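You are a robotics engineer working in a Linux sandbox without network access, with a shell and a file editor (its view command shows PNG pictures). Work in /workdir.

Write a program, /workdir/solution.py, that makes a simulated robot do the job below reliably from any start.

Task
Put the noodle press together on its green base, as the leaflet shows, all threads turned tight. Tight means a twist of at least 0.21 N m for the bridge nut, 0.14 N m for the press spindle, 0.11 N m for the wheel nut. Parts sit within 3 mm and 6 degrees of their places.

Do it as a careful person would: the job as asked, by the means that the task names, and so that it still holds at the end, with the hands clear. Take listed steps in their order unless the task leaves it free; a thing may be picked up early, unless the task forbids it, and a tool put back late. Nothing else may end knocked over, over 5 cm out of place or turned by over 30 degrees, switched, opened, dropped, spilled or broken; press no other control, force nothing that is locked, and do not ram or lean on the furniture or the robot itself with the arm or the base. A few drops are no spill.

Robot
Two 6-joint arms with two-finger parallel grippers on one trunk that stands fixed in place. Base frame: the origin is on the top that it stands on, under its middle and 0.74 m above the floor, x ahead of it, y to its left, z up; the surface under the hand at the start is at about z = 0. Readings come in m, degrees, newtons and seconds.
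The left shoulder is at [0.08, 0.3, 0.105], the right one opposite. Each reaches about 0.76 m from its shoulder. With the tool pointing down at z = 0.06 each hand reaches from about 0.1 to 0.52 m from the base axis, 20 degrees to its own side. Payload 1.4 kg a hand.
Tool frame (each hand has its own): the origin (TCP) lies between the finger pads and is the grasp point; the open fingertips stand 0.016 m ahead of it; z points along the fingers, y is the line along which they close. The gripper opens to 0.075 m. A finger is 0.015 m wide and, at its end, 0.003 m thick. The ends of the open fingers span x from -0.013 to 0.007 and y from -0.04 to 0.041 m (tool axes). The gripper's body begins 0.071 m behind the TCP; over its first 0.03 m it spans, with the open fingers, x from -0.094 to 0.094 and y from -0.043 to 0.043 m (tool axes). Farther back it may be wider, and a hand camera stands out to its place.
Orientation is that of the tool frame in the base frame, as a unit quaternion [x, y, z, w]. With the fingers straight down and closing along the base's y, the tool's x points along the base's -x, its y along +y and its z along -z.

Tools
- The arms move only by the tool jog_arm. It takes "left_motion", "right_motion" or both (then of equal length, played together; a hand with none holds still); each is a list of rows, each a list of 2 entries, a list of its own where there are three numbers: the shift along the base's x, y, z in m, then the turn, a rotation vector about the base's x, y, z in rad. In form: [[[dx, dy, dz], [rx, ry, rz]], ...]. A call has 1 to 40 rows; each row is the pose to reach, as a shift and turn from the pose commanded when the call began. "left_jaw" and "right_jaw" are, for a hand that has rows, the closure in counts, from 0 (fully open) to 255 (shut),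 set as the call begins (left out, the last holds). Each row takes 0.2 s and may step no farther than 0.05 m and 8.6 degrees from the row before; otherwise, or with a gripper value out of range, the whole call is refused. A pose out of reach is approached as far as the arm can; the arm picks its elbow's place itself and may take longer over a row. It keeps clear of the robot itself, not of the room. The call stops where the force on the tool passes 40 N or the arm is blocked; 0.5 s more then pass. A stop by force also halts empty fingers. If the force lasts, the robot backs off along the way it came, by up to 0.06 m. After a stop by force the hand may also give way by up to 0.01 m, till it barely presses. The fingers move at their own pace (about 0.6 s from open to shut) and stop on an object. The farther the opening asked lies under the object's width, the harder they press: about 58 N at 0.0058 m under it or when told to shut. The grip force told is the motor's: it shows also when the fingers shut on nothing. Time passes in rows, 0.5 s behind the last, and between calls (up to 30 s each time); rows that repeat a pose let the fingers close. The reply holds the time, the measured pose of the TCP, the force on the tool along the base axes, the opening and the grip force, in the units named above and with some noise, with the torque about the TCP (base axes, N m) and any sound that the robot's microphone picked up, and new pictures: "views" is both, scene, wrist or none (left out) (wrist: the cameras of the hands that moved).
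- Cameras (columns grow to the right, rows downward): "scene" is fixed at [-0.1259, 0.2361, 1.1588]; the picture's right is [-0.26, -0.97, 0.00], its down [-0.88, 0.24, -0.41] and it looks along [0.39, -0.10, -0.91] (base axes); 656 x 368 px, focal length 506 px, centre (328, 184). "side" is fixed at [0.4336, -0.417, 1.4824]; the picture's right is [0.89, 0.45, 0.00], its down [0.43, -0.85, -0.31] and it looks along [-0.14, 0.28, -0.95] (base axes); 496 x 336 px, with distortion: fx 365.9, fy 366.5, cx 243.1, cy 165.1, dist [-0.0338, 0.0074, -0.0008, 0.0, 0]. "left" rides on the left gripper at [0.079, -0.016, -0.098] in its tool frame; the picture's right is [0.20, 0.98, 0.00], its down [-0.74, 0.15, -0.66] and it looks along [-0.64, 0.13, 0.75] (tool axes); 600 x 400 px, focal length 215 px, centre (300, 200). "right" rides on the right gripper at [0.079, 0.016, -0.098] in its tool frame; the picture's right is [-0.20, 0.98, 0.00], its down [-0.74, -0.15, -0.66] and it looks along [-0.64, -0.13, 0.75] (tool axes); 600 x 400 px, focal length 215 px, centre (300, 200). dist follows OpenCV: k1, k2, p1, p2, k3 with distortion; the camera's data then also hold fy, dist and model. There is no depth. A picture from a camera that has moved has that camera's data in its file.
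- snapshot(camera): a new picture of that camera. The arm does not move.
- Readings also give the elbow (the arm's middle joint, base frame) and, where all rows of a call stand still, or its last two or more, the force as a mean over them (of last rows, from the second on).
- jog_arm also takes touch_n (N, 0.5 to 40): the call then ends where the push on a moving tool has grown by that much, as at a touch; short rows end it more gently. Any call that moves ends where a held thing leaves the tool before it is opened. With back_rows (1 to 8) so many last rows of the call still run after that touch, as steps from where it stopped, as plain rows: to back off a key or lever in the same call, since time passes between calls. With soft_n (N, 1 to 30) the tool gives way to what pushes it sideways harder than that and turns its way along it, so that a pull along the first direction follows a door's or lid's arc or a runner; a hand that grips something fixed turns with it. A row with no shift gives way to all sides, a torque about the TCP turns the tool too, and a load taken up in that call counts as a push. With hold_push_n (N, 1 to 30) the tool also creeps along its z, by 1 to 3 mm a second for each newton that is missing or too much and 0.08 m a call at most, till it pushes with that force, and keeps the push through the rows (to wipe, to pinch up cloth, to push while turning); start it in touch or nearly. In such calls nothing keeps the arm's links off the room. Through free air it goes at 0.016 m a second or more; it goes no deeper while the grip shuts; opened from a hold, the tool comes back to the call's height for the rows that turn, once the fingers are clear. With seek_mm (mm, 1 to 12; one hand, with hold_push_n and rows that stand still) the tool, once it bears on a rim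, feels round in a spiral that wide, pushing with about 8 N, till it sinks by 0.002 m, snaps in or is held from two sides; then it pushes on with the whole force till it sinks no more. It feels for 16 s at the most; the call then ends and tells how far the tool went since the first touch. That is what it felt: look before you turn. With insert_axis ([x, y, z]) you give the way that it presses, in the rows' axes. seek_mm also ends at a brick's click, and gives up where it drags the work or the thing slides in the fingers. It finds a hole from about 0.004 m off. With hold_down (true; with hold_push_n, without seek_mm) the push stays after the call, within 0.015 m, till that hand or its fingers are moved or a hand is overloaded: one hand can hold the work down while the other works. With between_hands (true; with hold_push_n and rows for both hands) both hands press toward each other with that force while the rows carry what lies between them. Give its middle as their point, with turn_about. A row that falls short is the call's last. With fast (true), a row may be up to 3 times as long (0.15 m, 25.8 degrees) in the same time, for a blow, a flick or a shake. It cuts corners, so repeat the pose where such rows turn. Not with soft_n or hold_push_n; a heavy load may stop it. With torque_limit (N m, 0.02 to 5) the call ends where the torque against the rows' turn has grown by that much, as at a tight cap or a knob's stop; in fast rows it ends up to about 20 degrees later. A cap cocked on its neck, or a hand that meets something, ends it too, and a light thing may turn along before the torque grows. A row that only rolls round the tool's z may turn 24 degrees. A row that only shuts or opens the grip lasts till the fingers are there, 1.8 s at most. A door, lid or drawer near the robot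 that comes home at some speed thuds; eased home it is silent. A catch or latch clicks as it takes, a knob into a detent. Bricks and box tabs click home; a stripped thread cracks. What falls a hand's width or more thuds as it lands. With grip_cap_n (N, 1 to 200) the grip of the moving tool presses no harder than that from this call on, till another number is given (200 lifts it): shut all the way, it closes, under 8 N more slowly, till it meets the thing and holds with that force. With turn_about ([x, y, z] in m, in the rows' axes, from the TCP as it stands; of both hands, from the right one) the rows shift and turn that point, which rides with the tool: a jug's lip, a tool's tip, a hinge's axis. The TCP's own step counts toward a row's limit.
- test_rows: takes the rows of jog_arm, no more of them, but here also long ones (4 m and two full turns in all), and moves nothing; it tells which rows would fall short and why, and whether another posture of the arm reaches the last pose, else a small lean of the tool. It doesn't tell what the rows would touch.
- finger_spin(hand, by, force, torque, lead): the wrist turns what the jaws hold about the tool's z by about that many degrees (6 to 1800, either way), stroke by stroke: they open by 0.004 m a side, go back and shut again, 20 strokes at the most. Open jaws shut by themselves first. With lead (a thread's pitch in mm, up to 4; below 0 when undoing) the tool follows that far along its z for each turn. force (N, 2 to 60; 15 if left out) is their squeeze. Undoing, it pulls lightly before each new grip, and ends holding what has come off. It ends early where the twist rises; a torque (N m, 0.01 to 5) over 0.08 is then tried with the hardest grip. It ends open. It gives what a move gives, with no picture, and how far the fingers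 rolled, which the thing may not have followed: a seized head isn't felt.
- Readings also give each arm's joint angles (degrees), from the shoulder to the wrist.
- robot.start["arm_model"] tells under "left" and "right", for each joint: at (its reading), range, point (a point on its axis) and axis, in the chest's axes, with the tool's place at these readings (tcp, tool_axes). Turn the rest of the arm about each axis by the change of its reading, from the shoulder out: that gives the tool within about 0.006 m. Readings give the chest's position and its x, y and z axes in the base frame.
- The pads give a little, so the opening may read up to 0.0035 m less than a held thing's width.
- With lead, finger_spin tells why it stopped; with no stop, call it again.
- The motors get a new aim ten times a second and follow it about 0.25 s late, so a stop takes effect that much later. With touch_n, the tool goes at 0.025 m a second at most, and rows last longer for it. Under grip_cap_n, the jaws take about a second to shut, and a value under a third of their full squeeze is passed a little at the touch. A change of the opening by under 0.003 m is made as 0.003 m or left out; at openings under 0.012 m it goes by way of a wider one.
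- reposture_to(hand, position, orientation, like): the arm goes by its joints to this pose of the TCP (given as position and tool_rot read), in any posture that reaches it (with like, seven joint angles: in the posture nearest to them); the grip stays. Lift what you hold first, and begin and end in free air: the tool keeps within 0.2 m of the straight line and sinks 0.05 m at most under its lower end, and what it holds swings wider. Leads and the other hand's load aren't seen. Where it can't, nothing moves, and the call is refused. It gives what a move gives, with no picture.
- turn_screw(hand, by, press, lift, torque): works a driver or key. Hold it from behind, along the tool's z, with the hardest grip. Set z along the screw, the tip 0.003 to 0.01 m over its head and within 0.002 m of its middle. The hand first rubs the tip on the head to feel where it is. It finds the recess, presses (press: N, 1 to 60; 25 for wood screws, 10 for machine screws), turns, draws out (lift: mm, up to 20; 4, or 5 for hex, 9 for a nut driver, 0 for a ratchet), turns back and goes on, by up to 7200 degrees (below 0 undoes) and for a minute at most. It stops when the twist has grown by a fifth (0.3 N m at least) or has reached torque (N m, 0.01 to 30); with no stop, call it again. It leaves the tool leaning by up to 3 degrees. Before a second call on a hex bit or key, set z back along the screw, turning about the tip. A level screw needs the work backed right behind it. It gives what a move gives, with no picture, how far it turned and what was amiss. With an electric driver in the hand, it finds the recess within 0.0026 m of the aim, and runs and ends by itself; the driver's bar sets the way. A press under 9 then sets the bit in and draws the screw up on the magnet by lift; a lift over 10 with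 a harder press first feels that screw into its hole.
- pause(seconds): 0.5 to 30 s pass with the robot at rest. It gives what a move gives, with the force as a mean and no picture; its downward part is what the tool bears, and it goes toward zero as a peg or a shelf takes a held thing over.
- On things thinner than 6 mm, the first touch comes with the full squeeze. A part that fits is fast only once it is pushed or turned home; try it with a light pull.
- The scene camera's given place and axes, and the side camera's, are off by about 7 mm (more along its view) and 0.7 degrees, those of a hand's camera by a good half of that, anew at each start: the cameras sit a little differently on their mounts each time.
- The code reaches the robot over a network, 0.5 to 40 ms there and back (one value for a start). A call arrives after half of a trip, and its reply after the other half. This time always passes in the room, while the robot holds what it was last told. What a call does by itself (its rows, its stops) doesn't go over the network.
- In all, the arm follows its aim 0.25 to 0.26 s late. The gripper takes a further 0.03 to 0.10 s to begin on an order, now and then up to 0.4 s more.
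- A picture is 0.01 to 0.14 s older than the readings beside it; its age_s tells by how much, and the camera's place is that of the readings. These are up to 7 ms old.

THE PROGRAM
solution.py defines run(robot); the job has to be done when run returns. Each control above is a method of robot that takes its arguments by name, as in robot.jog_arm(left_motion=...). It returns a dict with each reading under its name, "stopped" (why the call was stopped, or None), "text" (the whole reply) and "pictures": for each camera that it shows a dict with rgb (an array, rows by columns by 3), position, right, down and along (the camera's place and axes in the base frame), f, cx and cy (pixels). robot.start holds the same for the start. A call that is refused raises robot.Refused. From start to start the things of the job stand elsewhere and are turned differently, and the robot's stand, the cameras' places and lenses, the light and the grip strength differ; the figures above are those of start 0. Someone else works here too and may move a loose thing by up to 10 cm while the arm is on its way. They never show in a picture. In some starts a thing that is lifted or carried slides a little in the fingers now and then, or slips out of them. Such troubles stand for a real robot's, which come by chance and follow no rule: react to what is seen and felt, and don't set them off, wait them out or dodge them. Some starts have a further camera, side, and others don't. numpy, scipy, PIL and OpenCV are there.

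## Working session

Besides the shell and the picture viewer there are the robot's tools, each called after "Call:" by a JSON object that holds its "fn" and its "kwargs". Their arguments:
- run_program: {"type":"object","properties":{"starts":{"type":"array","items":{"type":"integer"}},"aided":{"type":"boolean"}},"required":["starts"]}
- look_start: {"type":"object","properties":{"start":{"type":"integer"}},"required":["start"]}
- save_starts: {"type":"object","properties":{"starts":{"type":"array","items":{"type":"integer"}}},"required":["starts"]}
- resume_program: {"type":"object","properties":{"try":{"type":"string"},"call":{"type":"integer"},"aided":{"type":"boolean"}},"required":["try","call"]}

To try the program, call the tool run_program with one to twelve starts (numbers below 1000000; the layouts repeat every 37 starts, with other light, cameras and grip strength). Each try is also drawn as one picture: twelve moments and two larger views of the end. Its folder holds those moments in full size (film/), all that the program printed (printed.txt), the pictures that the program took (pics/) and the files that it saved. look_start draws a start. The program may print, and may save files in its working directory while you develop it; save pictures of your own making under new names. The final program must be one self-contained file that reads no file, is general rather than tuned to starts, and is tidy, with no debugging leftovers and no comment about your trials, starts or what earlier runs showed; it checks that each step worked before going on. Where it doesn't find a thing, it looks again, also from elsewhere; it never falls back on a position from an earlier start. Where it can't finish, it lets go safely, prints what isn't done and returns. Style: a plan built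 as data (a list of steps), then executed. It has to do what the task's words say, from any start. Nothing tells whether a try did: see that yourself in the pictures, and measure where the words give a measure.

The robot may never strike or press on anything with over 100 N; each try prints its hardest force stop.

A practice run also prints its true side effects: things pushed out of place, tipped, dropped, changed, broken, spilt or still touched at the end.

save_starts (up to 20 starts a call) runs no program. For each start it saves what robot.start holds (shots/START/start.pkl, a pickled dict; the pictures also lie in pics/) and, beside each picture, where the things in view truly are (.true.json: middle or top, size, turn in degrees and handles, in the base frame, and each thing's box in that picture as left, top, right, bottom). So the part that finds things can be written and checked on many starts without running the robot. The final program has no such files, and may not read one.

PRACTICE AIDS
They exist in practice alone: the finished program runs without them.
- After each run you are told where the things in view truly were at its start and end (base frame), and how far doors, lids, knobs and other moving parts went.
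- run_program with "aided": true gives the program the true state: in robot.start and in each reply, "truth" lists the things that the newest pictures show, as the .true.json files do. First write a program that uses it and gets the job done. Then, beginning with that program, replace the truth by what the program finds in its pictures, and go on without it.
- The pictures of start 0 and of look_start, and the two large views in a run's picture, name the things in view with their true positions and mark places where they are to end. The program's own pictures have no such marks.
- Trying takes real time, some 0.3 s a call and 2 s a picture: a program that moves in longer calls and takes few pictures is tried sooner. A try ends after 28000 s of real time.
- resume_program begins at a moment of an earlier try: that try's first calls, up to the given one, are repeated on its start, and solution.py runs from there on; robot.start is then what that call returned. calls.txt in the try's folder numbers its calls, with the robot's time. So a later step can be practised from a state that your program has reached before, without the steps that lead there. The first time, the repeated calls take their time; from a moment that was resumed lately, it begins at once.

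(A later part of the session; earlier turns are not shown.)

View /workdir/v/a.png

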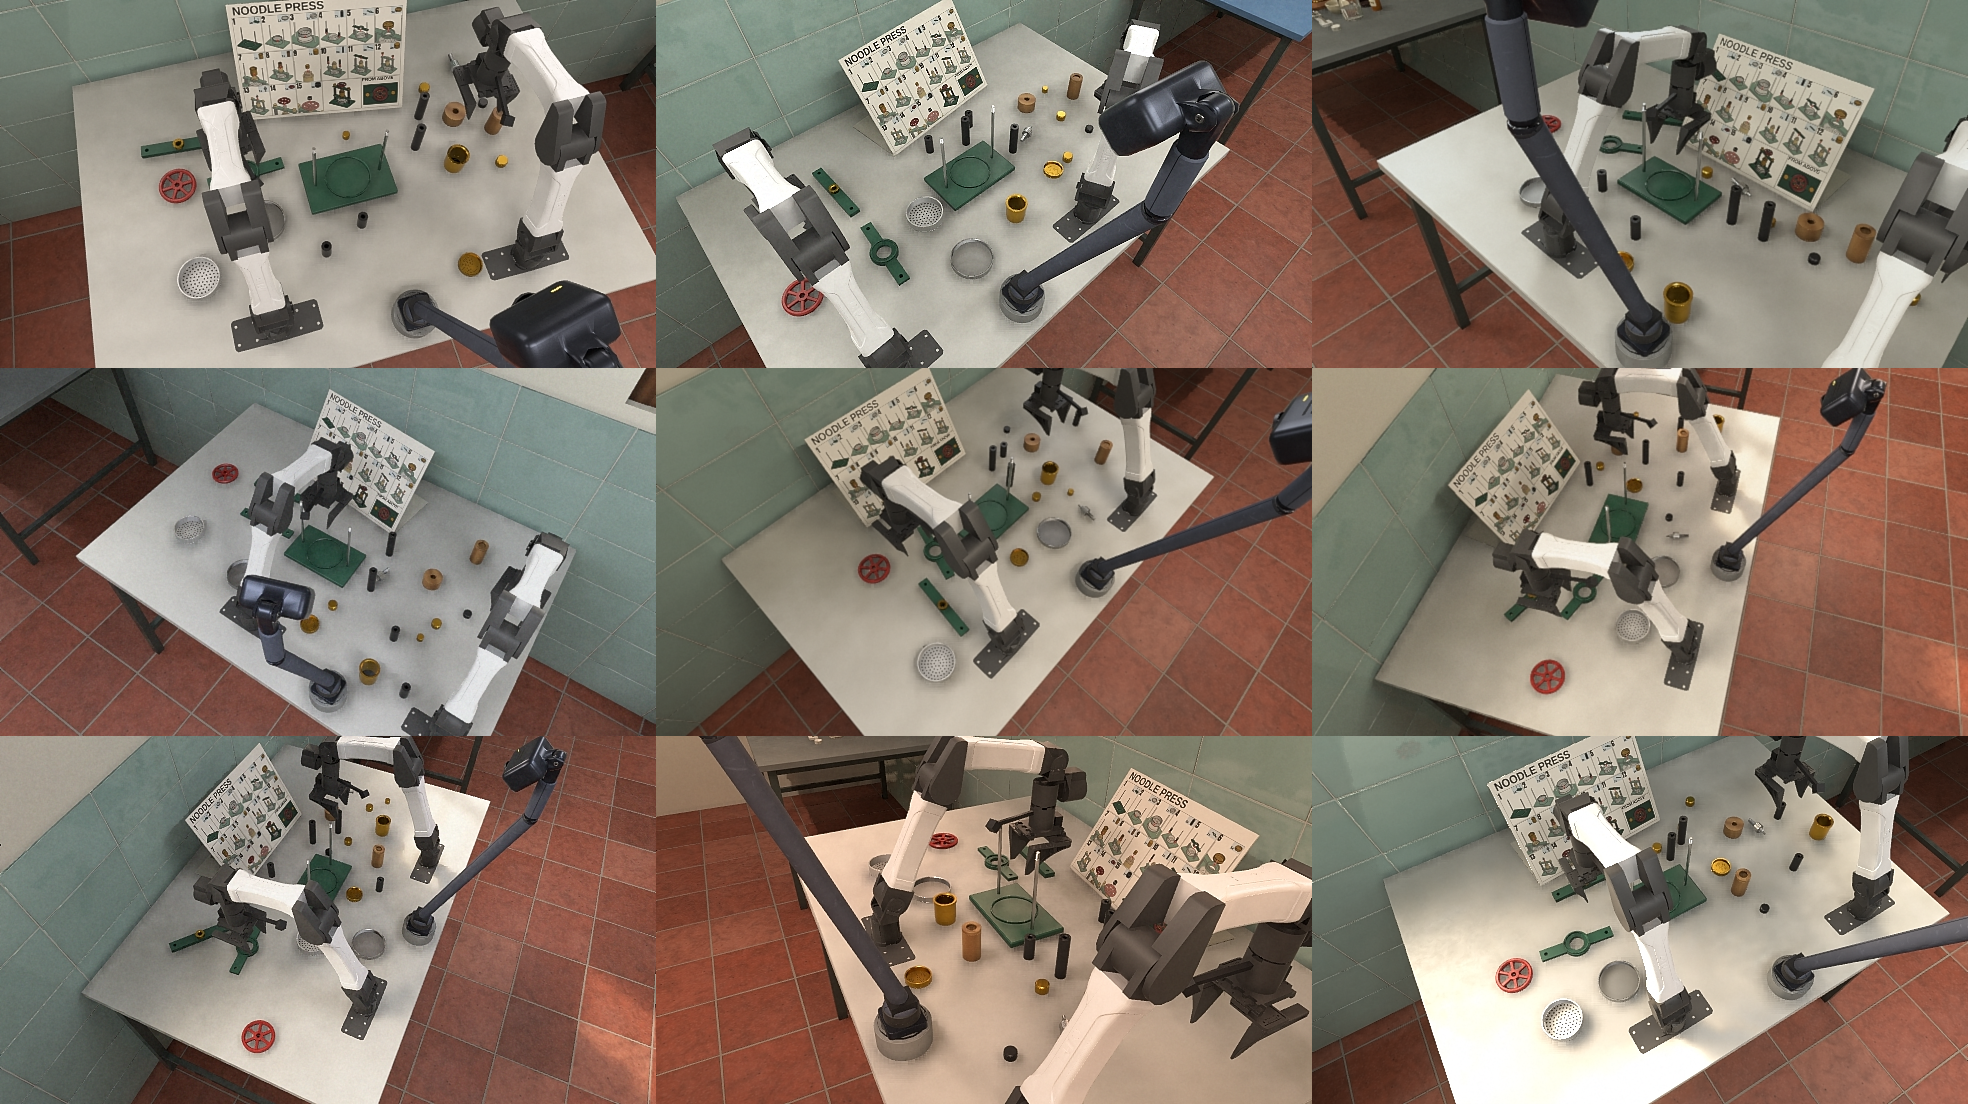

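View /workdir/v/b.png

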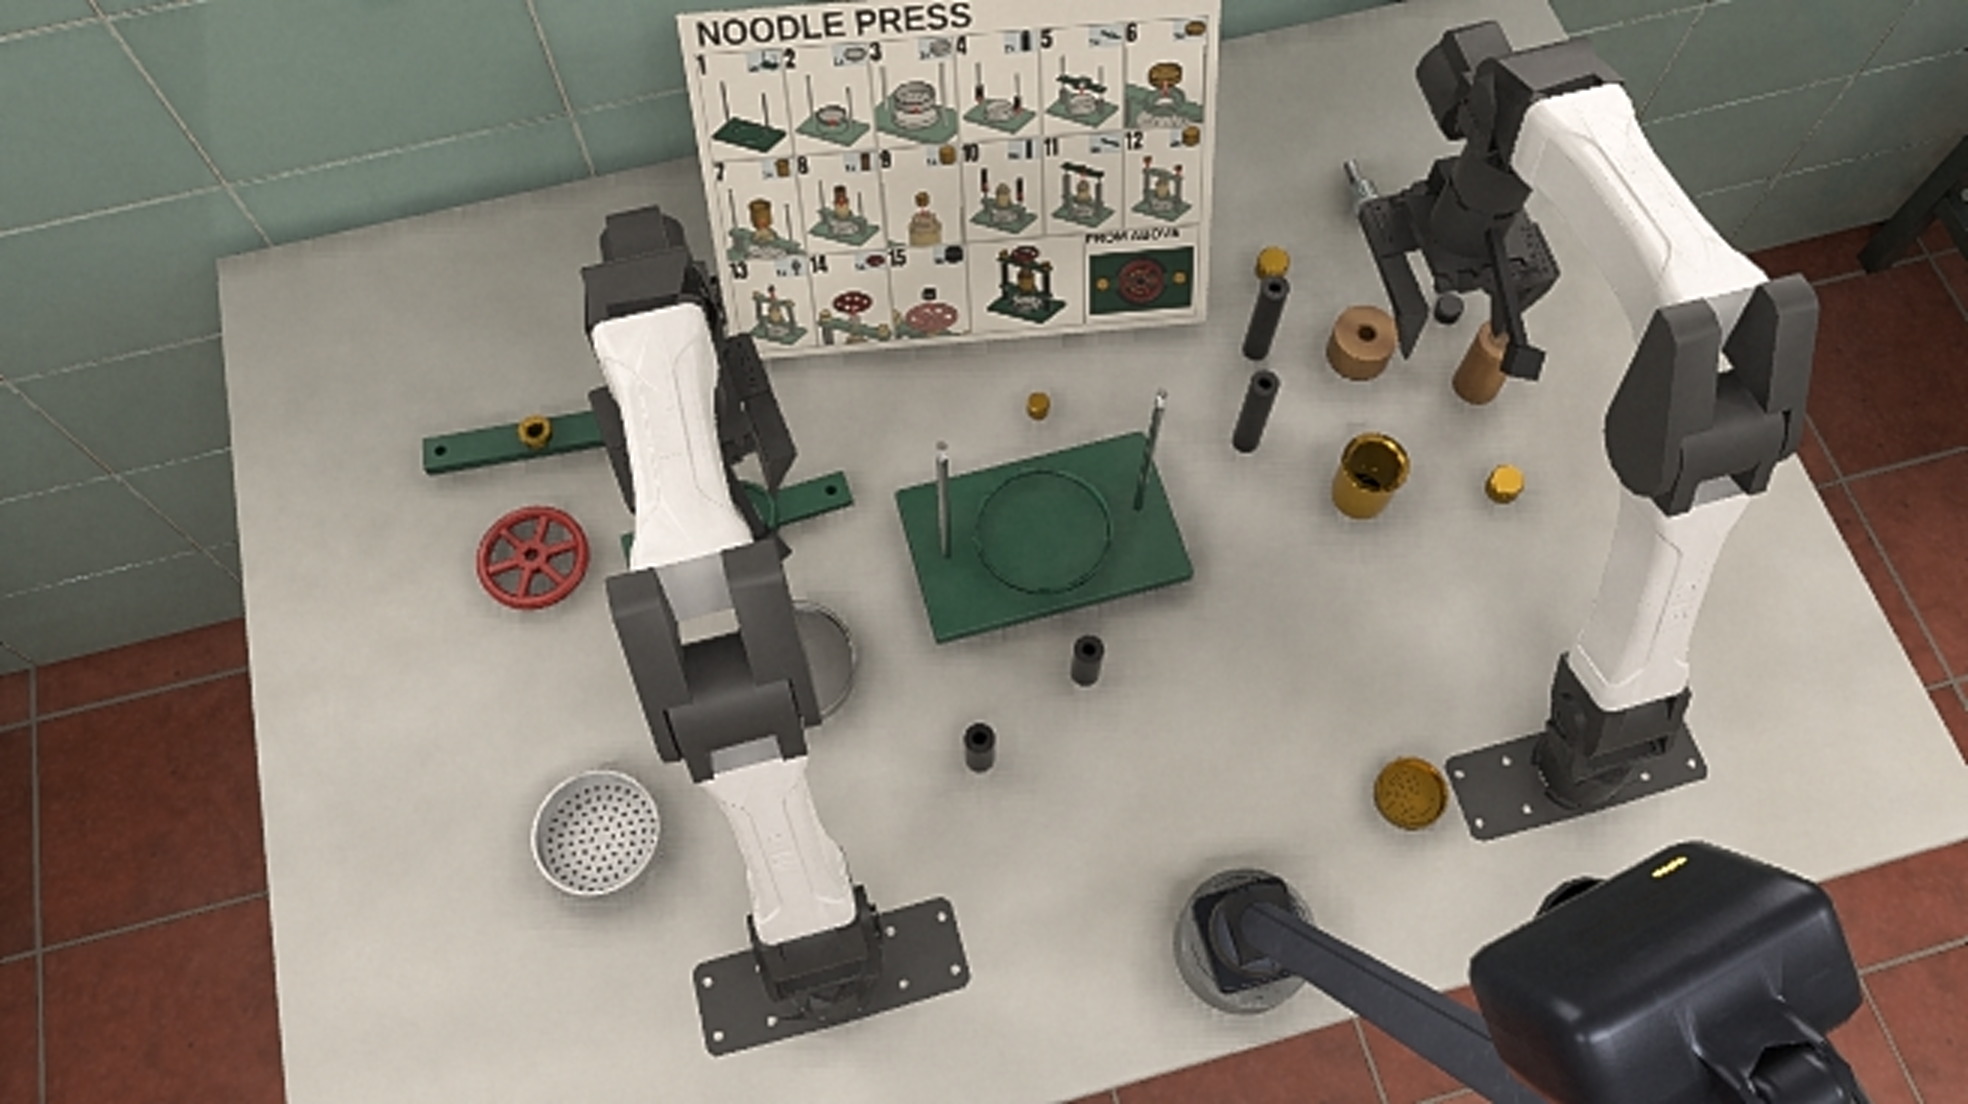

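```bash
cd /workdir; cat > tab.py <<'E'
import json,glob,collections,numpy as np,pickle
A=collections.defaultdict(list)
for s in range(37):
    seen={}
    for f in glob.glob(f'shots/{s}/pics/*.true.json'):
        j=json.load(open(f))
        for k in j:
            if k not in('time_s','things'): print(s,k,j[k])
        for t in j['things']:
            seen[(t['name'],tuple(t.get('centre',t.get('top'))))]=t
    for (n,c),t in seen.items(): A[n].append((s,t))
for n,l in A.items():
    C=np.array([t['centre'] for s,t in l]);S=np.array([t['size'] for s,t in l])
    print(n,len(l),'c',C.min(0),C.max(0),'size',S.min(0),S.max(0),'tilt',set(t['tilt'] for s,t in l), set(k for s,t in l for k in t))
for n in ['press spindle','barrel yoke','press bridge']:
  print(n)
  for s,t in A[n]: print(s,t['centre'],t['size'],t['yaw'],t['tilt'],t['foot_top_z'])
for s in range(37):
    d=pickle.load(open(f'shots/{s}/start.pkl','rb'))
    print(s,d['left_position'],d['right_position'],d['chest position'],[(c,p['f'],p['rgb'].shape[:2],'dist' in p) for c,p in d['pictures'].items()], d['arm_model']['left']['point'][0])
E
python3 tab.py
```

```text
drip pan 37 c [ 0.124 -0.184  0.009] [0.335 0.469 0.009] size [0.104 0.104 0.017] [0.104 0.104 0.017] tilt {0} {'centre', 'name', 'tilt', 'size', 'yaw', 'box', 'foot_top_z'}
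noodle sieve 37 c [0.089 0.    0.013] [0.545 0.666 0.013] size [0.096 0.096 0.026] [0.096 0.096 0.026] tilt {0} {'centre', 'name', 'tilt', 'size', 'yaw', 'box', 'foot_top_z'}
barrel yoke 37 c [ 0.194 -0.008  0.008] [0.663 0.513 0.008] size [0.194 0.067 0.016] [0.194 0.067 0.016] tilt {0} {'centre', 'name', 'tilt', 'size', 'yaw', 'box', 'foot_top_z'}
noodle die 37 c [ 0.067 -0.588  0.007] [0.607 0.167 0.007] size [0.055 0.055 0.014] [0.055 0.055 0.014] tilt {0} {'centre', 'name', 'tilt', 'size', 'yaw', 'box', 'foot_top_z'}
dough barrel 37 c [ 0.096 -0.759  0.03 ] [0.557 0.307 0.03 ] size [0.055 0.052 0.06 ] [0.055 0.052 0.06 ] tilt {0} {'centre', 'name', 'tilt', 'size', 'yaw', 'foot_top_z'}
wooden plunger 37 c [ 0.101 -0.746  0.04 ] [0.614 0.158 0.04 ] size [0.041 0.041 0.079] [0.041 0.041 0.079] tilt {0} {'centre', 'name', 'tilt', 'size', 'yaw', 'box', 'foot_top_z'}
thrust pad 36 c [ 0.134 -0.73   0.009] [0.627 0.211 0.009] size [0.02  0.02  0.018] [0.02  0.02  0.018] tilt {0} {'centre', 'name', 'tilt', 'size', 'yaw', 'box', 'foot_top_z'}
press bridge 37 c [ 0.194 -0.077  0.012] [0.732 0.56  0.012] size [0.194 0.03  0.024] [0.194 0.03  0.024] tilt {0} {'centre', 'name', 'tilt', 'size', 'yaw', 'box', 'foot_top_z'}
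short pillar 74 c [ 0.027 -0.721  0.028] [0.553 0.373 0.028] size [0.024 0.023 0.055] [0.024 0.023 0.055] tilt {0} {'centre', 'name', 'tilt', 'size', 'yaw', 'box', 'foot_top_z'}
tall pillar 74 c [ 0.236 -0.498  0.05 ] [0.573 0.15  0.05 ] size [0.024 0.023 0.1  ] [0.024 0.023 0.1  ] tilt {0} {'centre', 'name', 'tilt', 'size', 'yaw', 'box', 'foot_top_z'}
hand wheel 37 c [0.157 0.181 0.006] [0.808 0.738 0.006] size [0.092 0.088 0.012] [0.092 0.088 0.012] tilt {0} {'centre', 'name', 'tilt', 'size', 'yaw', 'box', 'foot_top_z'}
bridge nut 74 c [ 0.046 -0.683  0.01 ] [0.623 0.219 0.01 ] size [0.028 0.028 0.02 ] [0.028 0.028 0.02 ] tilt {0} {'centre', 'name', 'tilt', 'size', 'yaw', 'box', 'foot_top_z'}
press spindle 37 c [ 0.134 -0.672  0.013] [0.614 0.121 0.013] size [0.026 0.026 0.071] [0.026 0.026 0.071] tilt {90} {'centre', 'name', 'tilt', 'size', 'yaw', 'box', 'foot_top_z'}
wheel nut 1 c [ 0.381 -0.372  0.008] [ 0.381 -0.372  0.008] size [0.024 0.024 0.016] [0.024 0.024 0.016] tilt {0} {'centre', 'name', 'tilt', 'size', 'yaw', 'foot_top_z'}
press spindle
0 [0.614, -0.33, 0.013] [0.026, 0.026, 0.071] -3.0 90 [0.0, 0.026]
1 [0.367, -0.379, 0.013] [0.026, 0.026, 0.071] 111.0 90 [0.0, 0.026]
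2 [0.478, 0.121, 0.013] [0.026, 0.026, 0.071] 72.0 90 [0.0, 0.026]
3 [0.391, 0.067, 0.013] [0.026, 0.026, 0.071] 76.0 90 [-0.003, 0.028]
4 [0.153, -0.173, 0.013] [0.026, 0.026, 0.071] 173.0 90 [0.0, 0.026]
5 [0.17, -0.061, 0.013] [0.026, 0.026, 0.071] -163.0 90 [0.0, 0.026]
6 [0.467, -0.508, 0.013] [0.026, 0.026, 0.071] -170.0 90 [0.0, 0.026]
7 [0.265, -0.118, 0.013] [0.026, 0.026, 0.071] -112.0 90 [0.0, 0.026]
8 [0.429, -0.237, 0.013] [0.026, 0.026, 0.071] 4.0 90 [0.0, 0.026]
9 [0.318, -0.254, 0.013] [0.026, 0.026, 0.071] 151.0 90 [0.0, 0.026]
10 [0.521, -0.084, 0.013] [0.026, 0.026, 0.071] -159.0 90 [0.0, 0.026]
11 [0.606, -0.218, 0.013] [0.026, 0.026, 0.071] 133.0 90 [0.0, 0.026]
12 [0.262, -0.209, 0.013] [0.026, 0.026, 0.071] -86.0 90 [0.0, 0.026]
13 [0.267, -0.275, 0.013] [0.026, 0.026, 0.071] -37.0 90 [0.0, 0.026]
14 [0.591, -0.359, 0.013] [0.026, 0.026, 0.071] -131.0 90 [0.0, 0.026]
15 [0.584, -0.344, 0.013] [0.026, 0.026, 0.071] -137.0 90 [0.0, 0.026]
16 [0.207, -0.181, 0.013] [0.026, 0.026, 0.071] -76.0 90 [0.0, 0.026]
17 [0.482, -0.264, 0.013] [0.026, 0.026, 0.071] -11.0 90 [0.0, 0.026]
18 [0.324, -0.358, 0.013] [0.026, 0.026, 0.071] 139.0 90 [0.0, 0.026]
19 [0.546, -0.617, 0.013] [0.026, 0.026, 0.071] -21.0 90 [0.0, 0.026]
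20 [0.344, -0.453, 0.013] [0.026, 0.026, 0.071] -173.0 90 [0.0, 0.026]
21 [0.136, -0.177, 0.013] [0.026, 0.026, 0.071] 86.0 90 [0.0, 0.026]
22 [0.439, -0.485, 0.013] [0.026, 0.026, 0.071] -26.0 90 [0.0, 0.026]
23 [0.245, -0.338, 0.013] [0.026, 0.026, 0.071] -163.0 90 [0.0, 0.026]
24 [0.134, -0.16, 0.013] [0.026, 0.026, 0.071] 69.0 90 [0.0, 0.026]
25 [0.393, -0.351, 0.013] [0.026, 0.026, 0.071] 98.0 90 [0.0, 0.026]
26 [0.509, 0.114, 0.013] [0.026, 0.026, 0.071] -88.0 90 [0.0, 0.026]
27 [0.52, 0.035, 0.013] [0.026, 0.026, 0.071] 83.0 90 [-0.004, 0.03]
28 [0.496, 0.021, 0.013] [0.026, 0.026, 0.071] 41.0 90 [0.0, 0.026]
29 [0.438, -0.459, 0.013] [0.026, 0.026, 0.071] 174.0 90 [0.0, 0.026]
30 [0.321, -0.651, 0.013] [0.026, 0.026, 0.071] -173.0 90 [0.0, 0.026]
31 [0.21, -0.199, 0.013] [0.026, 0.026, 0.071] -36.0 90 [0.0, 0.026]
32 [0.38, -0.606, 0.013] [0.026, 0.026, 0.071] -100.0 90 [0.0, 0.026]
33 [0.581, -0.496, 0.013] [0.026, 0.026, 0.071] 16.0 90 [0.0, 0.026]
34 [0.498, -0.32, 0.013] [0.026, 0.026, 0.071] 166.0 90 [0.0, 0.026]
35 [0.319, -0.672, 0.013] [0.026, 0.026, 0.071] 170.0 90 [0.0, 0.026]
36 [0.524, -0.486, 0.013] [0.026, 0.026, 0.071] -34.0 90 [0.0, 0.026]
barrel yoke
0 [0.443, 0.292, 0.008] [0.194, 0.067, 0.016] -87.0 0 [0.0, 0.016]
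1 [0.311, 0.166, 0.008] [0.194, 0.067, 0.016] 176.0 0 [0.0, 0.016]
2 [0.395, 0.49, 0.008] [0.194, 0.067, 0.016] -61.0 0 [0.0, 0.016]
3 [0.364, 0.481, 0.008] [0.194, 0.067, 0.016] -87.0 0 [0.0, 0.016]
4 [0.395, 0.247, 0.008] [0.194, 0.067, 0.016] -17.0 0 [0.0, 0.016]
5 [0.383, 0.203, 0.008] [0.194, 0.067, 0.016] -109.0 0 [0.0, 0.016]
6 [0.463, 0.268, 0.008] [0.194, 0.067, 0.016] 96.0 0 [0.0, 0.016]
7 [0.441, 0.496, 0.008] [0.194, 0.067, 0.016] -91.0 0 [0.0, 0.016]
8 [0.354, 0.405, 0.008] [0.194, 0.067, 0.016] -98.0 0 [0.0, 0.016]
9 [0.374, 0.292, 0.008] [0.194, 0.067, 0.016] 94.0 0 [0.0, 0.016]
10 [0.379, 0.204, 0.008] [0.194, 0.067, 0.016] 63.0 0 [0.0, 0.016]
11 [0.455, 0.24, 0.008] [0.194, 0.067, 0.016] -105.0 0 [0.0, 0.016]
12 [0.394, 0.511, 0.008] [0.194, 0.067, 0.016] -101.0 0 [0.0, 0.016]
13 [0.427, 0.214, 0.008] [0.194, 0.067, 0.016] -60.0 0 [0.0, 0.016]
14 [0.205, 0.334, 0.008] [0.194, 0.067, 0.016] 78.0 0 [0.0, 0.016]
15 [0.323, 0.212, 0.008] [0.194, 0.067, 0.016] -89.0 0 [0.0, 0.016]
16 [0.381, 0.177, 0.008] [0.194, 0.067, 0.016] -85.0 0 [0.0, 0.016]
17 [0.348, 0.393, 0.008] [0.194, 0.067, 0.016] -83.0 0 [0.0, 0.016]
18 [0.366, 0.21, 0.008] [0.194, 0.067, 0.016] -76.0 0 [0.0, 0.016]
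19 [0.441, 0.072, 0.008] [0.194, 0.067, 0.016] -153.0 0 [0.0, 0.016]
20 [0.391, 0.289, 0.008] [0.194, 0.067, 0.016] -88.0 0 [0.0, 0.016]
21 [0.432, 0.511, 0.008] [0.194, 0.067, 0.016] 73.0 0 [0.0, 0.016]
22 [0.38, 0.295, 0.008] [0.194, 0.067, 0.016] -89.0 0 [0.0, 0.016]
23 [0.406, 0.396, 0.008] [0.194, 0.067, 0.016] -107.0 0 [0.0, 0.016]
24 [0.391, 0.237, 0.008] [0.194, 0.067, 0.016] -80.0 0 [0.0, 0.016]
25 [0.194, 0.356, 0.008] [0.194, 0.067, 0.016] 94.0 0 [0.0, 0.016]
26 [0.445, 0.513, 0.008] [0.194, 0.067, 0.016] -118.0 0 [0.0, 0.016]
27 [0.646, 0.322, 0.008] [0.194, 0.067, 0.016] -136.0 0 [0.0, 0.016]
28 [0.406, 0.295, 0.008] [0.194, 0.067, 0.016] -109.0 0 [0.0, 0.016]
29 [0.392, 0.232, 0.008] [0.194, 0.067, 0.016] -82.0 0 [0.0, 0.016]
30 [0.546, 0.312, 0.008] [0.194, 0.067, 0.016] 92.0 0 [0.0, 0.016]
31 [0.663, 0.309, 0.008] [0.194, 0.067, 0.016] -136.0 0 [0.0, 0.016]
32 [0.38, 0.03, 0.008] [0.194, 0.067, 0.016] -95.0 0 [0.0, 0.016]
33 [0.344, 0.013, 0.008] [0.194, 0.067, 0.016] -101.0 0 [0.0, 0.016]
34 [0.399, 0.211, 0.008] [0.194, 0.067, 0.016] 89.0 0 [0.0, 0.016]
35 [0.393, -0.008, 0.008] [0.194, 0.067, 0.016] -83.0 0 [0.0, 0.016]
36 [0.405, 0.028, 0.008] [0.194, 0.067, 0.016] 65.0 0 [0.0, 0.016]
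press bridge
0 [0.562, 0.441, 0.012] [0.194, 0.03, 0.024] 86.0 0 [0.0, 0.024]
1 [0.554, 0.165, 0.012] [0.194, 0.03, 0.024] 2.0 0 [0.0, 0.024]
2 [0.577, 0.487, 0.012] [0.194, 0.03, 0.024] -61.0 0 [0.0, 0.024]
3 [0.498, 0.526, 0.012] [0.194, 0.03, 0.024] 97.0 0 [0.0, 0.024]
4 [0.253, 0.35, 0.012] [0.194, 0.03, 0.024] 173.0 0 [0.0, 0.024]
5 [0.522, 0.256, 0.012] [0.194, 0.03, 0.024] -114.0 0 [0.0, 0.024]
6 [0.613, 0.295, 0.012] [0.194, 0.03, 0.024] -129.0 0 [0.0, 0.024]
7 [0.542, 0.467, 0.012] [0.194, 0.03, 0.024] 87.0 0 [0.0, 0.024]
8 [0.513, 0.302, 0.012] [0.194, 0.03, 0.024] -90.0 0 [0.0, 0.024]
9 [0.498, 0.379, 0.012] [0.194, 0.03, 0.024] -97.0 0 [0.0, 0.024]
10 [0.542, 0.339, 0.012] [0.194, 0.03, 0.024] 58.0 0 [0.0, 0.024]
11 [0.194, 0.498, 0.012] [0.194, 0.03, 0.024] 159.0 0 [0.0, 0.024]
12 [0.594, 0.56, 0.012] [0.194, 0.03, 0.024] -166.0 0 [0.0, 0.024]
13 [0.543, 0.305, 0.012] [0.194, 0.03, 0.024] 86.0 0 [0.0, 0.024]
14 [0.504, 0.121, 0.012] [0.194, 0.03, 0.024] -89.0 0 [0.0, 0.024]
15 [0.512, 0.004, 0.012] [0.194, 0.03, 0.024] 79.0 0 [0.0, 0.024]
16 [0.561, 0.214, 0.012] [0.194, 0.03, 0.024] 23.0 0 [0.0, 0.024]
17 [0.511, 0.53, 0.012] [0.194, 0.03, 0.024] 106.0 0 [0.0, 0.024]
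18 [0.506, 0.173, 0.012] [0.194, 0.03, 0.024] -86.0 0 [0.0, 0.024]
19 [0.624, 0.204, 0.012] [0.194, 0.03, 0.024] -100.0 0 [0.0, 0.024]
20 [0.497, 0.268, 0.012] [0.194, 0.03, 0.024] 71.0 0 [0.0, 0.024]
21 [0.433, 0.332, 0.012] [0.194, 0.03, 0.024] -161.0 0 [0.0, 0.024]
22 [0.609, 0.319, 0.012] [0.194, 0.03, 0.024] -72.0 0 [0.0, 0.024]
23 [0.523, 0.526, 0.012] [0.194, 0.03, 0.024] -93.0 0 [0.0, 0.024]
24 [0.488, 0.16, 0.012] [0.194, 0.03, 0.024] 93.0 0 [0.0, 0.024]
25 [0.554, 0.17, 0.012] [0.194, 0.03, 0.024] 11.0 0 [0.0, 0.024]
26 [0.494, 0.287, 0.012] [0.194, 0.03, 0.024] -72.0 0 [0.0, 0.024]
27 [0.677, 0.183, 0.012] [0.194, 0.03, 0.024] -138.0 0 [0.0, 0.024]
28 [0.547, 0.387, 0.012] [0.194, 0.03, 0.024] 120.0 0 [0.0, 0.024]
29 [0.545, 0.245, 0.012] [0.194, 0.03, 0.024] 102.0 0 [0.0, 0.024]
30 [0.38, 0.211, 0.012] [0.194, 0.03, 0.024] -177.0 0 [0.0, 0.024]
31 [0.732, 0.255, 0.012] [0.194, 0.03, 0.024] 34.0 0 [0.0, 0.024]
32 [0.48, -0.077, 0.012] [0.194, 0.03, 0.024] -97.0 0 [0.0, 0.024]
33 [0.474, -0.034, 0.012] [0.194, 0.03, 0.024] -91.0 0 [0.0, 0.024]
34 [0.557, 0.299, 0.012] [0.194, 0.03, 0.024] 168.0 0 [0.0, 0.024]
35 [0.529, -0.005, 0.012] [0.194, 0.03, 0.024] 56.0 0 [0.0, 0.024]
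36 [0.55, -0.062, 0.012] [0.194, 0.03, 0.024] 81.0 0 [0.0, 0.024]
0 [0.3985, 0.2965, 0.1281] [0.394, -0.2967, 0.1267] [0.0001, -0.0002, 0.105] [('scene', 505.5, (368, 656), False), ('right', 214.9, (400, 600), False), ('left', 214.9, (400, 600), False), ('side', 365.9, (336, 496), True)] [0.06, 0.3, -0.0409]
1 [0.3971, 0.2962, 0.131] [0.1616, -0.5412, 0.1296] [0.0, -0.0, 0.1051] [('scene', 427.6, (368, 656), False), ('right', 214.9, (400, 600), False), ('left', 214.9, (400, 600), False), ('side', 348.4, (336, 496), True)] [0.06, 0.3, -0.0409]
2 [0.397, 0.2969, 0.1008] [0.3967, -0.2966, 0.122] [0.0001, -0.0001, 0.105] [('scene', 505.5, (368, 656), False), ('right', 214.9, (400, 600), False), ('left', 214.9, (400, 600), False), ('side', 337.0, (336, 496), True)] [0.06, 0.3, -0.0409]
3 [0.3971, 0.3007, 0.1148] [0.3985, -0.2973, 0.1221] [0.0001, 0.0001, 0.1049] [('scene', 505.5, (368, 656), False), ('right', 214.9, (400, 600), False), ('left', 214.9, (400, 600), False), ('side', 438.7, (336, 496), True)] [0.06, 0.3, -0.0409]
4 [0.3965, 0.2969, 0.1164] [0.3974, -0.2969, 0.1221] [-0.0001, -0.0001, 0.1052] [('scene', 374.3, (368, 656), False), ('right', 214.9, (400, 600), False), ('left', 214.9, (400, 600), False), ('side', 361.7, (336, 496), True)] [0.06, 0.3, -0.0409]
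5 [0.397, 0.2967, 0.1173] [0.3982, -0.297, 0.122] [0.0001, -0.0, 0.105] [('scene', 483.4, (368, 656), False), ('right', 214.9, (400, 600), False), ('left', 214.9, (400, 600), False), ('side', 438.7, (336, 496), True)] [0.06, 0.3, -0.0409]
6 [0.3975, 0.2966, 0.1242] [0.3934, -0.2966, 0.1251] [-0.0001, 0.0001, 0.1051] [('scene', 469.9, (368, 656), False), ('right', 214.9, (400, 600), False), ('left', 214.9, (400, 600), False), ('side', 383.0, (336, 496), True)] [0.06, 0.3, -0.0409]
7 [0.3973, 0.2983, 0.1178] [0.3968, -0.2966, 0.1217] [-0.0002, -0.0001, 0.105] [('scene', 505.5, (368, 656), False), ('right', 214.9, (400, 600), False), ('left', 214.9, (400, 600), False), ('side', 438.7, (336, 496), True)] [0.06, 0.3, -0.0409]
8 [0.3955, 0.3015, 0.1162] [0.3973, -0.2964, 0.1223] [0.0, 0.0001, 0.105] [('scene', 418.9, (368, 656), False), ('right', 214.9, (400, 600), False), ('left', 214.9, (400, 600), False), ('side', 343.9, (336, 496), True)] [0.06, 0.3, -0.0409]
9 [0.3963, 0.2971, 0.1168] [0.3967, -0.2967, 0.1221] [-0.0, -0.0001, 0.105] [('scene', 453.7, (368, 656), False), ('right', 214.9, (400, 600), False), ('left', 214.9, (400, 600), False), ('side', 367.3, (336, 496), True)] [0.06, 0.3, -0.0409]
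10 [0.3978, 0.2964, 0.1187] [0.3971, -0.297, 0.1219] [-0.0, 0.0001, 0.1049] [('scene', 460.6, (368, 656), False), ('right', 214.9, (400, 600), False), ('left', 214.9, (400, 600), False), ('side', 366.1, (336, 496), True)] [0.06, 0.3, -0.0409]
11 [0.3965, 0.2966, 0.1174] [0.3978, -0.2967, 0.1218] [-0.0001, -0.0, 0.105] [('scene', 501.3, (368, 656), False), ('right', 214.9, (400, 600), False), ('left', 214.9, (400, 600), False), ('side', 324.3, (336, 496), True)] [0.06, 0.3, -0.0409]
12 [0.3979, 0.3011, 0.1239] [0.3992, -0.2966, 0.1272] [-0.0001, -0.0001, 0.1049] [('scene', 333.0, (368, 656), False), ('right', 214.9, (400, 600), False), ('left', 214.9, (400, 600), False), ('side', 353.3, (336, 496), True)] [0.06, 0.3, -0.0409]
13 [0.3975, 0.297, 0.1182] [0.3927, -0.2968, 0.124] [0.0, -0.0001, 0.1049] [('scene', 404.8, (368, 656), False), ('right', 214.9, (400, 600), False), ('left', 214.9, (400, 600), False), ('side', 403.4, (336, 496), True)] [0.06, 0.3, -0.0409]
14 [0.3962, 0.2962, 0.1106] [0.399, -0.2967, 0.1209] [0.0001, 0.0, 0.1049] [('scene', 505.5, (368, 656), False), ('right', 214.9, (400, 600), False), ('left', 214.9, (400, 600), False), ('side', 438.7, (336, 496), True)] [0.06, 0.3, -0.0409]
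15 [0.3956, 0.2966, 0.1206] [0.3967, -0.2969, 0.122] [0.0, -0.0002, 0.105] [('scene', 505.5, (368, 656), False), ('right', 214.9, (400, 600), False), ('left', 214.9, (400, 600), False), ('side', 350.0, (336, 496), True)] [0.06, 0.3, -0.0409]
16 [0.3967, 0.297, 0.1168] [0.397, -0.2966, 0.1218] [0.0001, 0.0, 0.1051] [('scene', 505.5, (368, 656), False), ('right', 214.9, (400, 600), False), ('left', 214.9, (400, 600), False), ('side', 346.6, (336, 496), True)] [0.06, 0.3, -0.0409]
17 [0.3969, 0.3017, 0.1093] [0.3978, -0.2967, 0.1255] [-0.0001, -0.0001, 0.1052] [('scene', 426.3, (368, 656), False), ('right', 214.9, (400, 600), False), ('left', 214.9, (400, 600), False), ('side', 438.7, (336, 496), True)] [0.06, 0.3, -0.0409]
18 [0.3964, 0.2968, 0.1163] [0.3966, -0.2969, 0.1218] [-0.0002, 0.0, 0.1049] [('scene', 426.1, (368, 656), False), ('right', 214.9, (400, 600), False), ('left', 214.9, (400, 600), False), ('side', 303.0, (336, 496), True)] [0.06, 0.3, -0.0409]
19 [0.3968, 0.2967, 0.1254] [0.3964, -0.2994, 0.1245] [-0.0, 0.0, 0.1049] [('scene', 505.5, (368, 656), False), ('right', 214.9, (400, 600), False), ('left', 214.9, (400, 600), False), ('side', 374.1, (336, 496), True)] [0.06, 0.3, -0.0409]
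20 [0.3976, 0.2963, 0.1091] [0.3956, -0.2969, 0.1223] [-0.0001, 0.0001, 0.105] [('scene', 496.3, (368, 656), False), ('right', 214.9, (400, 600), False), ('left', 214.9, (400, 600), False), ('side', 357.3, (336, 496), True)] [0.06, 0.3, -0.0409]
21 [0.3929, 0.2985, 0.1115] [0.3979, -0.2969, 0.1256] [0.0, 0.0, 0.105] [('scene', 501.5, (368, 656), False), ('right', 214.9, (400, 600), False), ('left', 214.9, (400, 600), False), ('side', 400.9, (336, 496), True)] [0.06, 0.3, -0.0409]
22 [0.3977, 0.2971, 0.1316] [0.3989, -0.2969, 0.1274] [0.0002, -0.0001, 0.105] [('scene', 336.9, (368, 656), False), ('right', 214.9, (400, 600), False), ('left', 214.9, (400, 600), False), ('side', 365.8, (336, 496), True)] [0.06, 0.3, -0.0409]
23 [0.3983, 0.2987, 0.1054] [0.396, -0.2967, 0.122] [0.0, 0.0001, 0.105] [('scene', 436.9, (368, 656), False), ('right', 214.9, (400, 600), False), ('left', 214.9, (400, 600), False), ('side', 332.6, (336, 496), True)] [0.06, 0.3, -0.0409]
24 [0.3956, 0.2971, 0.117] [0.3963, -0.2967, 0.122] [0.0002, -0.0001, 0.1051] [('scene', 347.7, (368, 656), False), ('right', 214.9, (400, 600), False), ('left', 214.9, (400, 600), False), ('side', 349.0, (336, 496), True)] [0.06, 0.3, -0.0409]
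25 [0.3966, 0.2966, 0.1172] [0.192, -0.5283, 0.122] [-0.0002, -0.0002, 0.105] [('scene', 383.9, (368, 656), False), ('right', 214.9, (400, 600), False), ('left', 214.9, (400, 600), False), ('side', 438.7, (336, 496), True)] [0.06, 0.3, -0.0409]
26 [0.396, 0.2968, 0.1159] [0.396, -0.2971, 0.1225] [-0.0, -0.0002, 0.105] [('scene', 387.3, (368, 656), False), ('right', 214.9, (400, 600), False), ('left', 214.9, (400, 600), False), ('side', 438.7, (336, 496), True)] [0.06, 0.3, -0.0409]
27 [0.3977, 0.2965, 0.1136] [0.3969, -0.2964, 0.122] [-0.0002, 0.0, 0.105] [('scene', 334.6, (368, 656), False), ('right', 214.9, (400, 600), False), ('left', 214.9, (400, 600), False), ('side', 335.0, (336, 496), True)] [0.06, 0.3, -0.0409]
28 [0.3951, 0.2969, 0.1175] [0.3971, -0.2974, 0.1221] [-0.0001, -0.0, 0.105] [('scene', 442.0, (368, 656), False), ('right', 214.9, (400, 600), False), ('left', 214.9, (400, 600), False), ('side', 292.8, (336, 496), True)] [0.06, 0.3, -0.0409]
29 [0.3967, 0.2966, 0.1166] [0.3965, -0.2965, 0.1221] [-0.0001, -0.0002, 0.1051] [('scene', 505.5, (368, 656), False), ('right', 214.9, (400, 600), False), ('left', 214.9, (400, 600), False), ('side', 372.7, (336, 496), True)] [0.06, 0.3, -0.0409]
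30 [0.3982, 0.2966, 0.1114] [0.16, -0.5404, 0.125] [-0.0002, -0.0001, 0.1051] [('scene', 472.6, (368, 656), False), ('right', 214.9, (400, 600), False), ('left', 214.9, (400, 600), False), ('side', 354.9, (336, 496), True)] [0.06, 0.3, -0.0409]
31 [0.3968, 0.2964, 0.1167] [0.3962, -0.2968, 0.122] [0.0, -0.0, 0.1051] [('scene', 505.5, (368, 656), False), ('right', 214.9, (400, 600), False), ('left', 214.9, (400, 600), False), ('side', 338.3, (336, 496), True)] [0.06, 0.3, -0.0409]
32 [0.3979, 0.2968, 0.1133] [0.189, -0.6276, 0.1202] [0.0001, -0.0001, 0.105] [('scene', 505.5, (368, 656), False), ('right', 214.9, (400, 600), False), ('left', 214.9, (400, 600), False), ('side', 341.1, (336, 496), True)] [0.06, 0.3, -0.0409]
33 [0.3969, 0.2967, 0.1089] [0.1888, -0.6278, 0.1204] [0.0, -0.0, 0.105] [('scene', 505.5, (368, 656), False), ('right', 214.9, (400, 600), False), ('left', 214.9, (400, 600), False), ('side', 438.7, (336, 496), True)] [0.06, 0.3, -0.0409]
34 [0.3964, 0.2965, 0.1168] [0.3969, -0.2969, 0.1218] [0.0, -0.0001, 0.105] [('scene', 505.5, (368, 656), False), ('right', 214.9, (400, 600), False), ('left', 214.9, (400, 600), False), ('side', 400.1, (336, 496), True)] [0.06, 0.3, -0.0409]
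35 [0.3967, 0.2971, 0.1164] [0.1897, -0.6274, 0.1206] [0.0, -0.0001, 0.1051] [('scene', 454.8, (368, 656), False), ('right', 214.9, (400, 600), False), ('left', 214.9, (400, 600), False), ('side', 355.8, (336, 496), True)] [0.06, 0.3, -0.0409]
36 [0.398, 0.2969, 0.1181] [0.1612, -0.5405, 0.1225] [-0.0, 0.0001, 0.1049] [('scene', 505.5, (368, 656), False), ('right', 214.9, (400, 600), False), ('left', 214.9, (400, 600), False), ('side', 314.0, (336, 496), True)] [0.06, 0.3, -0.0409]
```

```bash
cd /workdir; cat > solution.py <<'E'
import numpy as np, json, pickle, time, os
from scipy.spatial.transform import Rotation as Rot
def run(robot):
    print(robot.start.keys()); print(json.dumps(robot.start.get('truth')))
    print(os.getcwd())
    def mv(h,d,r=(0,0,0),n=10,**k):
        rows=[[list(np.array(d)*(i+1)/n),list(np.array(r)*(i+1)/n)] for i in range(n)]
        rows+= [rows[-1]]*2
        t=time.time()
        o=robot.jog_arm(**{h+'_motion':rows},**k)
        print(time.time()-t, o.keys()); print(o['text']); return o
    mv('left',[0,0,0.15])
    mv('right',[0,0,0.2],views='both')
    mv('right',[0.1,0.25,0.0],[0,-0.4,0],views='wrist')
    mv('right',[0.08,0.0,0.0],[0,-0.0,0],views='wrist')
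    mv('right',[0.0,0.1,0.0],[0,-0.0,0],views='wrist')
    mv('right',[-0.03,0.06,0.0],[0,-0.0,0],views='wrist')
    o=robot.test_rows(right_motion=[[[0.3,0,0],[0,0,0]]]); print(o)
E
```

```text
(no output)
```

Call:
{"fn": "run_program", "kwargs": {"starts": [0], "aided": true}}

```text
start 0: the program ran to its end; ended at 8 s after 7 calls; force stops 0; side effects: np base is still touched; picture: runs/003_start0/film.png
truly, at the start (base frame, m): drip pan middle [0.304, 0.275, 0.009], turned 25.0 degrees; noodle sieve middle [0.206, 0.447, 0.013], turned -155.0 degrees; barrel yoke middle [0.443, 0.292, 0.008], turned -87.0 degrees; noodle die middle [0.074, -0.165, 0.007], turned -35.0 degrees; dough barrel middle [0.33, -0.222, 0.03], turned 107.0 degrees; wooden plunger middle [0.403, -0.358, 0.04], turned -112.0 degrees; thrust pad middle [0.479, 0.019, 0.009], turned -75.0 degrees; press bridge middle [0.562, 0.441, 0.012], turned 86.0 degrees; short pillar middle [0.238, 0.049, 0.028], turned 26.0 degrees; tall pillar middle [0.404, -0.146, 0.05], turned -67.0 degrees; short pillar middle [0.192, 0.15, 0.028], turned -34.0 degrees; tall pillar middle [0.488, -0.184, 0.05], turned -98.0 degrees; hand wheel middle [0.453, 0.463, 0.006], turned -85.0 degrees; bridge nut middle [0.562, -0.225, 0.01], turned 114.0 degrees; bridge nut middle [0.302, -0.34, 0.01], turned -99.0 degrees; press spindle middle [0.614, -0.33, 0.013], turned -3.0 degrees
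truly, at the end (base frame, m): drip pan middle [0.304, 0.275, 0.009], turned 25.0 degrees; noodle sieve middle [0.206, 0.447, 0.013], turned -155.0 degrees; barrel yoke middle [0.443, 0.292, 0.008], turned -87.0 degrees; noodle die middle [0.074, -0.165, 0.007], turned -35.0 degrees; dough barrel middle [0.33, -0.222, 0.03], turned 107.0 degrees; wooden plunger middle [0.403, -0.358, 0.04], turned -112.0 degrees; thrust pad middle [0.479, 0.019, 0.009], turned -75.0 degrees; press bridge middle [0.562, 0.441, 0.012], turned 86.0 degrees; short pillar middle [0.238, 0.049, 0.028], turned 26.0 degrees; tall pillar middle [0.404, -0.146, 0.05], turned -67.0 degrees; short pillar middle [0.192, 0.15, 0.028], turned -34.0 degrees; tall pillar middle [0.488, -0.184, 0.05], turned -98.0 degrees; hand wheel middle [0.453, 0.463, 0.006], turned -85.0 degrees; bridge nut middle [0.562, -0.225, 0.01], turned 114.0 degrees; bridge nut middle [0.302, -0.34, 0.01], turned -99.0 degrees; press spindle middle [0.614, -0.33, 0.013], turned -3.0 degrees
 posture reaches the last pose from here)', 'right hand would fall short': 'row 1 (row 1: joint 4 at its end (1 is at the shoulder); short by 0.298 m and 0.0 degrees; no clear posture reaches the last pose from here)', 'truth': [{'name': 'drip pan', 'centre': [0.304, 0.275, 0.009], 'size': [0.104, 0.104, 0.017], 'yaw': 25.0, 'tilt': 0, 'foot_top_z': [0.0, 0.017]}, {'name': 'noodle sieve', 'centre': [0.206, 0.447, 0.013], 'size': [0.096, 0.096, 0.026], 'yaw': -155.0, 'tilt': 0, 'foot_top_z': [0.0, 0.026]}, {'name': 'barrel yoke', 'centre': [0.443, 0.292, 0.008], 'size': [0.194, 0.067, 0.016], 'yaw': -87.0, 'tilt': 0, 'foot_top_z': [0.0, 0.016]}, {'name': 'noodle die', 'centre': [0.074, -0.165, 0.007], 'size': [0.055, 0.055, 0.014], 'yaw':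 -35.0, 'tilt': 0, 'foot_top_z': [0.0, 0.014]}, {'name': 'dough barrel', 'centre': [0.33, -0.222, 0.03], 'size': [0.055, 0.052, 0.06], 'yaw': 107.0, 'tilt': 0, 'foot_top_z': [0.0, 0.06]}, {'name': 'wooden plunger', 'centre': [0.403, -0.358, 0.04], 'size': [0.041, 0.041, 0.079], 'yaw': -112.0, 'tilt': 0, 'foot_top_z': [0.0, 0.079]}, {'name': 'thrust pad', 'centre': [0.479, 0.019, 0.009], 'size': [0.02, 0.02, 0.018], 'yaw': -75.0, 'tilt': 0, 'foot_top_z': [0.0, 0.018]}, {'name': 'press bridge', 'centre': [0.562, 0.441, 0.012], 'size': [0.194, 0.03, 0.024], 'yaw': 86.0, 'tilt': 0, 'foot_top_z': [0.0, 0.024]}, {'name': 'short pillar', 'centre': [0.238, 0.049, 0.028], 'size': [0.024, 0.023, 0.055], 'yaw': 26.0, 'tilt': 0, 'foot_top_z': [0.0, 0.055]}, {'name': 'tall pillar', 'centre': [0.404, -0.146, 0.05], 'size': [0.024, 0.023, 0.1], 'yaw': -67.0, 'tilt': 0, 'foot_top_z': [0.0, 0.1]}, {'name': 'short pillar', 'centre': [0.192, 0.15, 0.028], 'size': [0.024, 0.023, 0.055], 'yaw': -34.0, 'tilt': 0, 'foot_top_z': [0.0, 0.055]}, {'name': 'tall pillar', 'centre': [0.488, -0.184, 0.05], 'size': [0.024, 0.023, 0.1], 'yaw': -98.0, 'tilt': 0, 'foot_top_z': [0.0, 0.1]}, {'name': 'hand wheel', 'centre': [0.453, 0.463, 0.006], 'size': [0.092, 0.088, 0.012], 'yaw': -85.0, 'tilt': 0, 'foot_top_z': [0.0, 0.012]}, {'name': 'bridge nut', 'centre': [0.562, -0.225, 0.01], 'size': [0.028, 0.028, 0.02], 'yaw': 114.0, 'tilt': 0, 'foot_top_z': [0.0, 0.02]}, {'name': 'bridge nut', 'centre': [0.302, -0.34, 0.01], 'size': [0.028, 0.028, 0.02], 'yaw': -99.0, 'tilt': 0, 'foot_top_z': [0.0, 0.02]}, {'name': 'press spindle', 'centre': [0.614, -0.33, 0.013], 'size': [0.026, 0.026, 0.071], 'yaw': -3.0, 'tilt': 90, 'foot_top_z': [0.0, 0.026]}], 'pictures': {}}
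```

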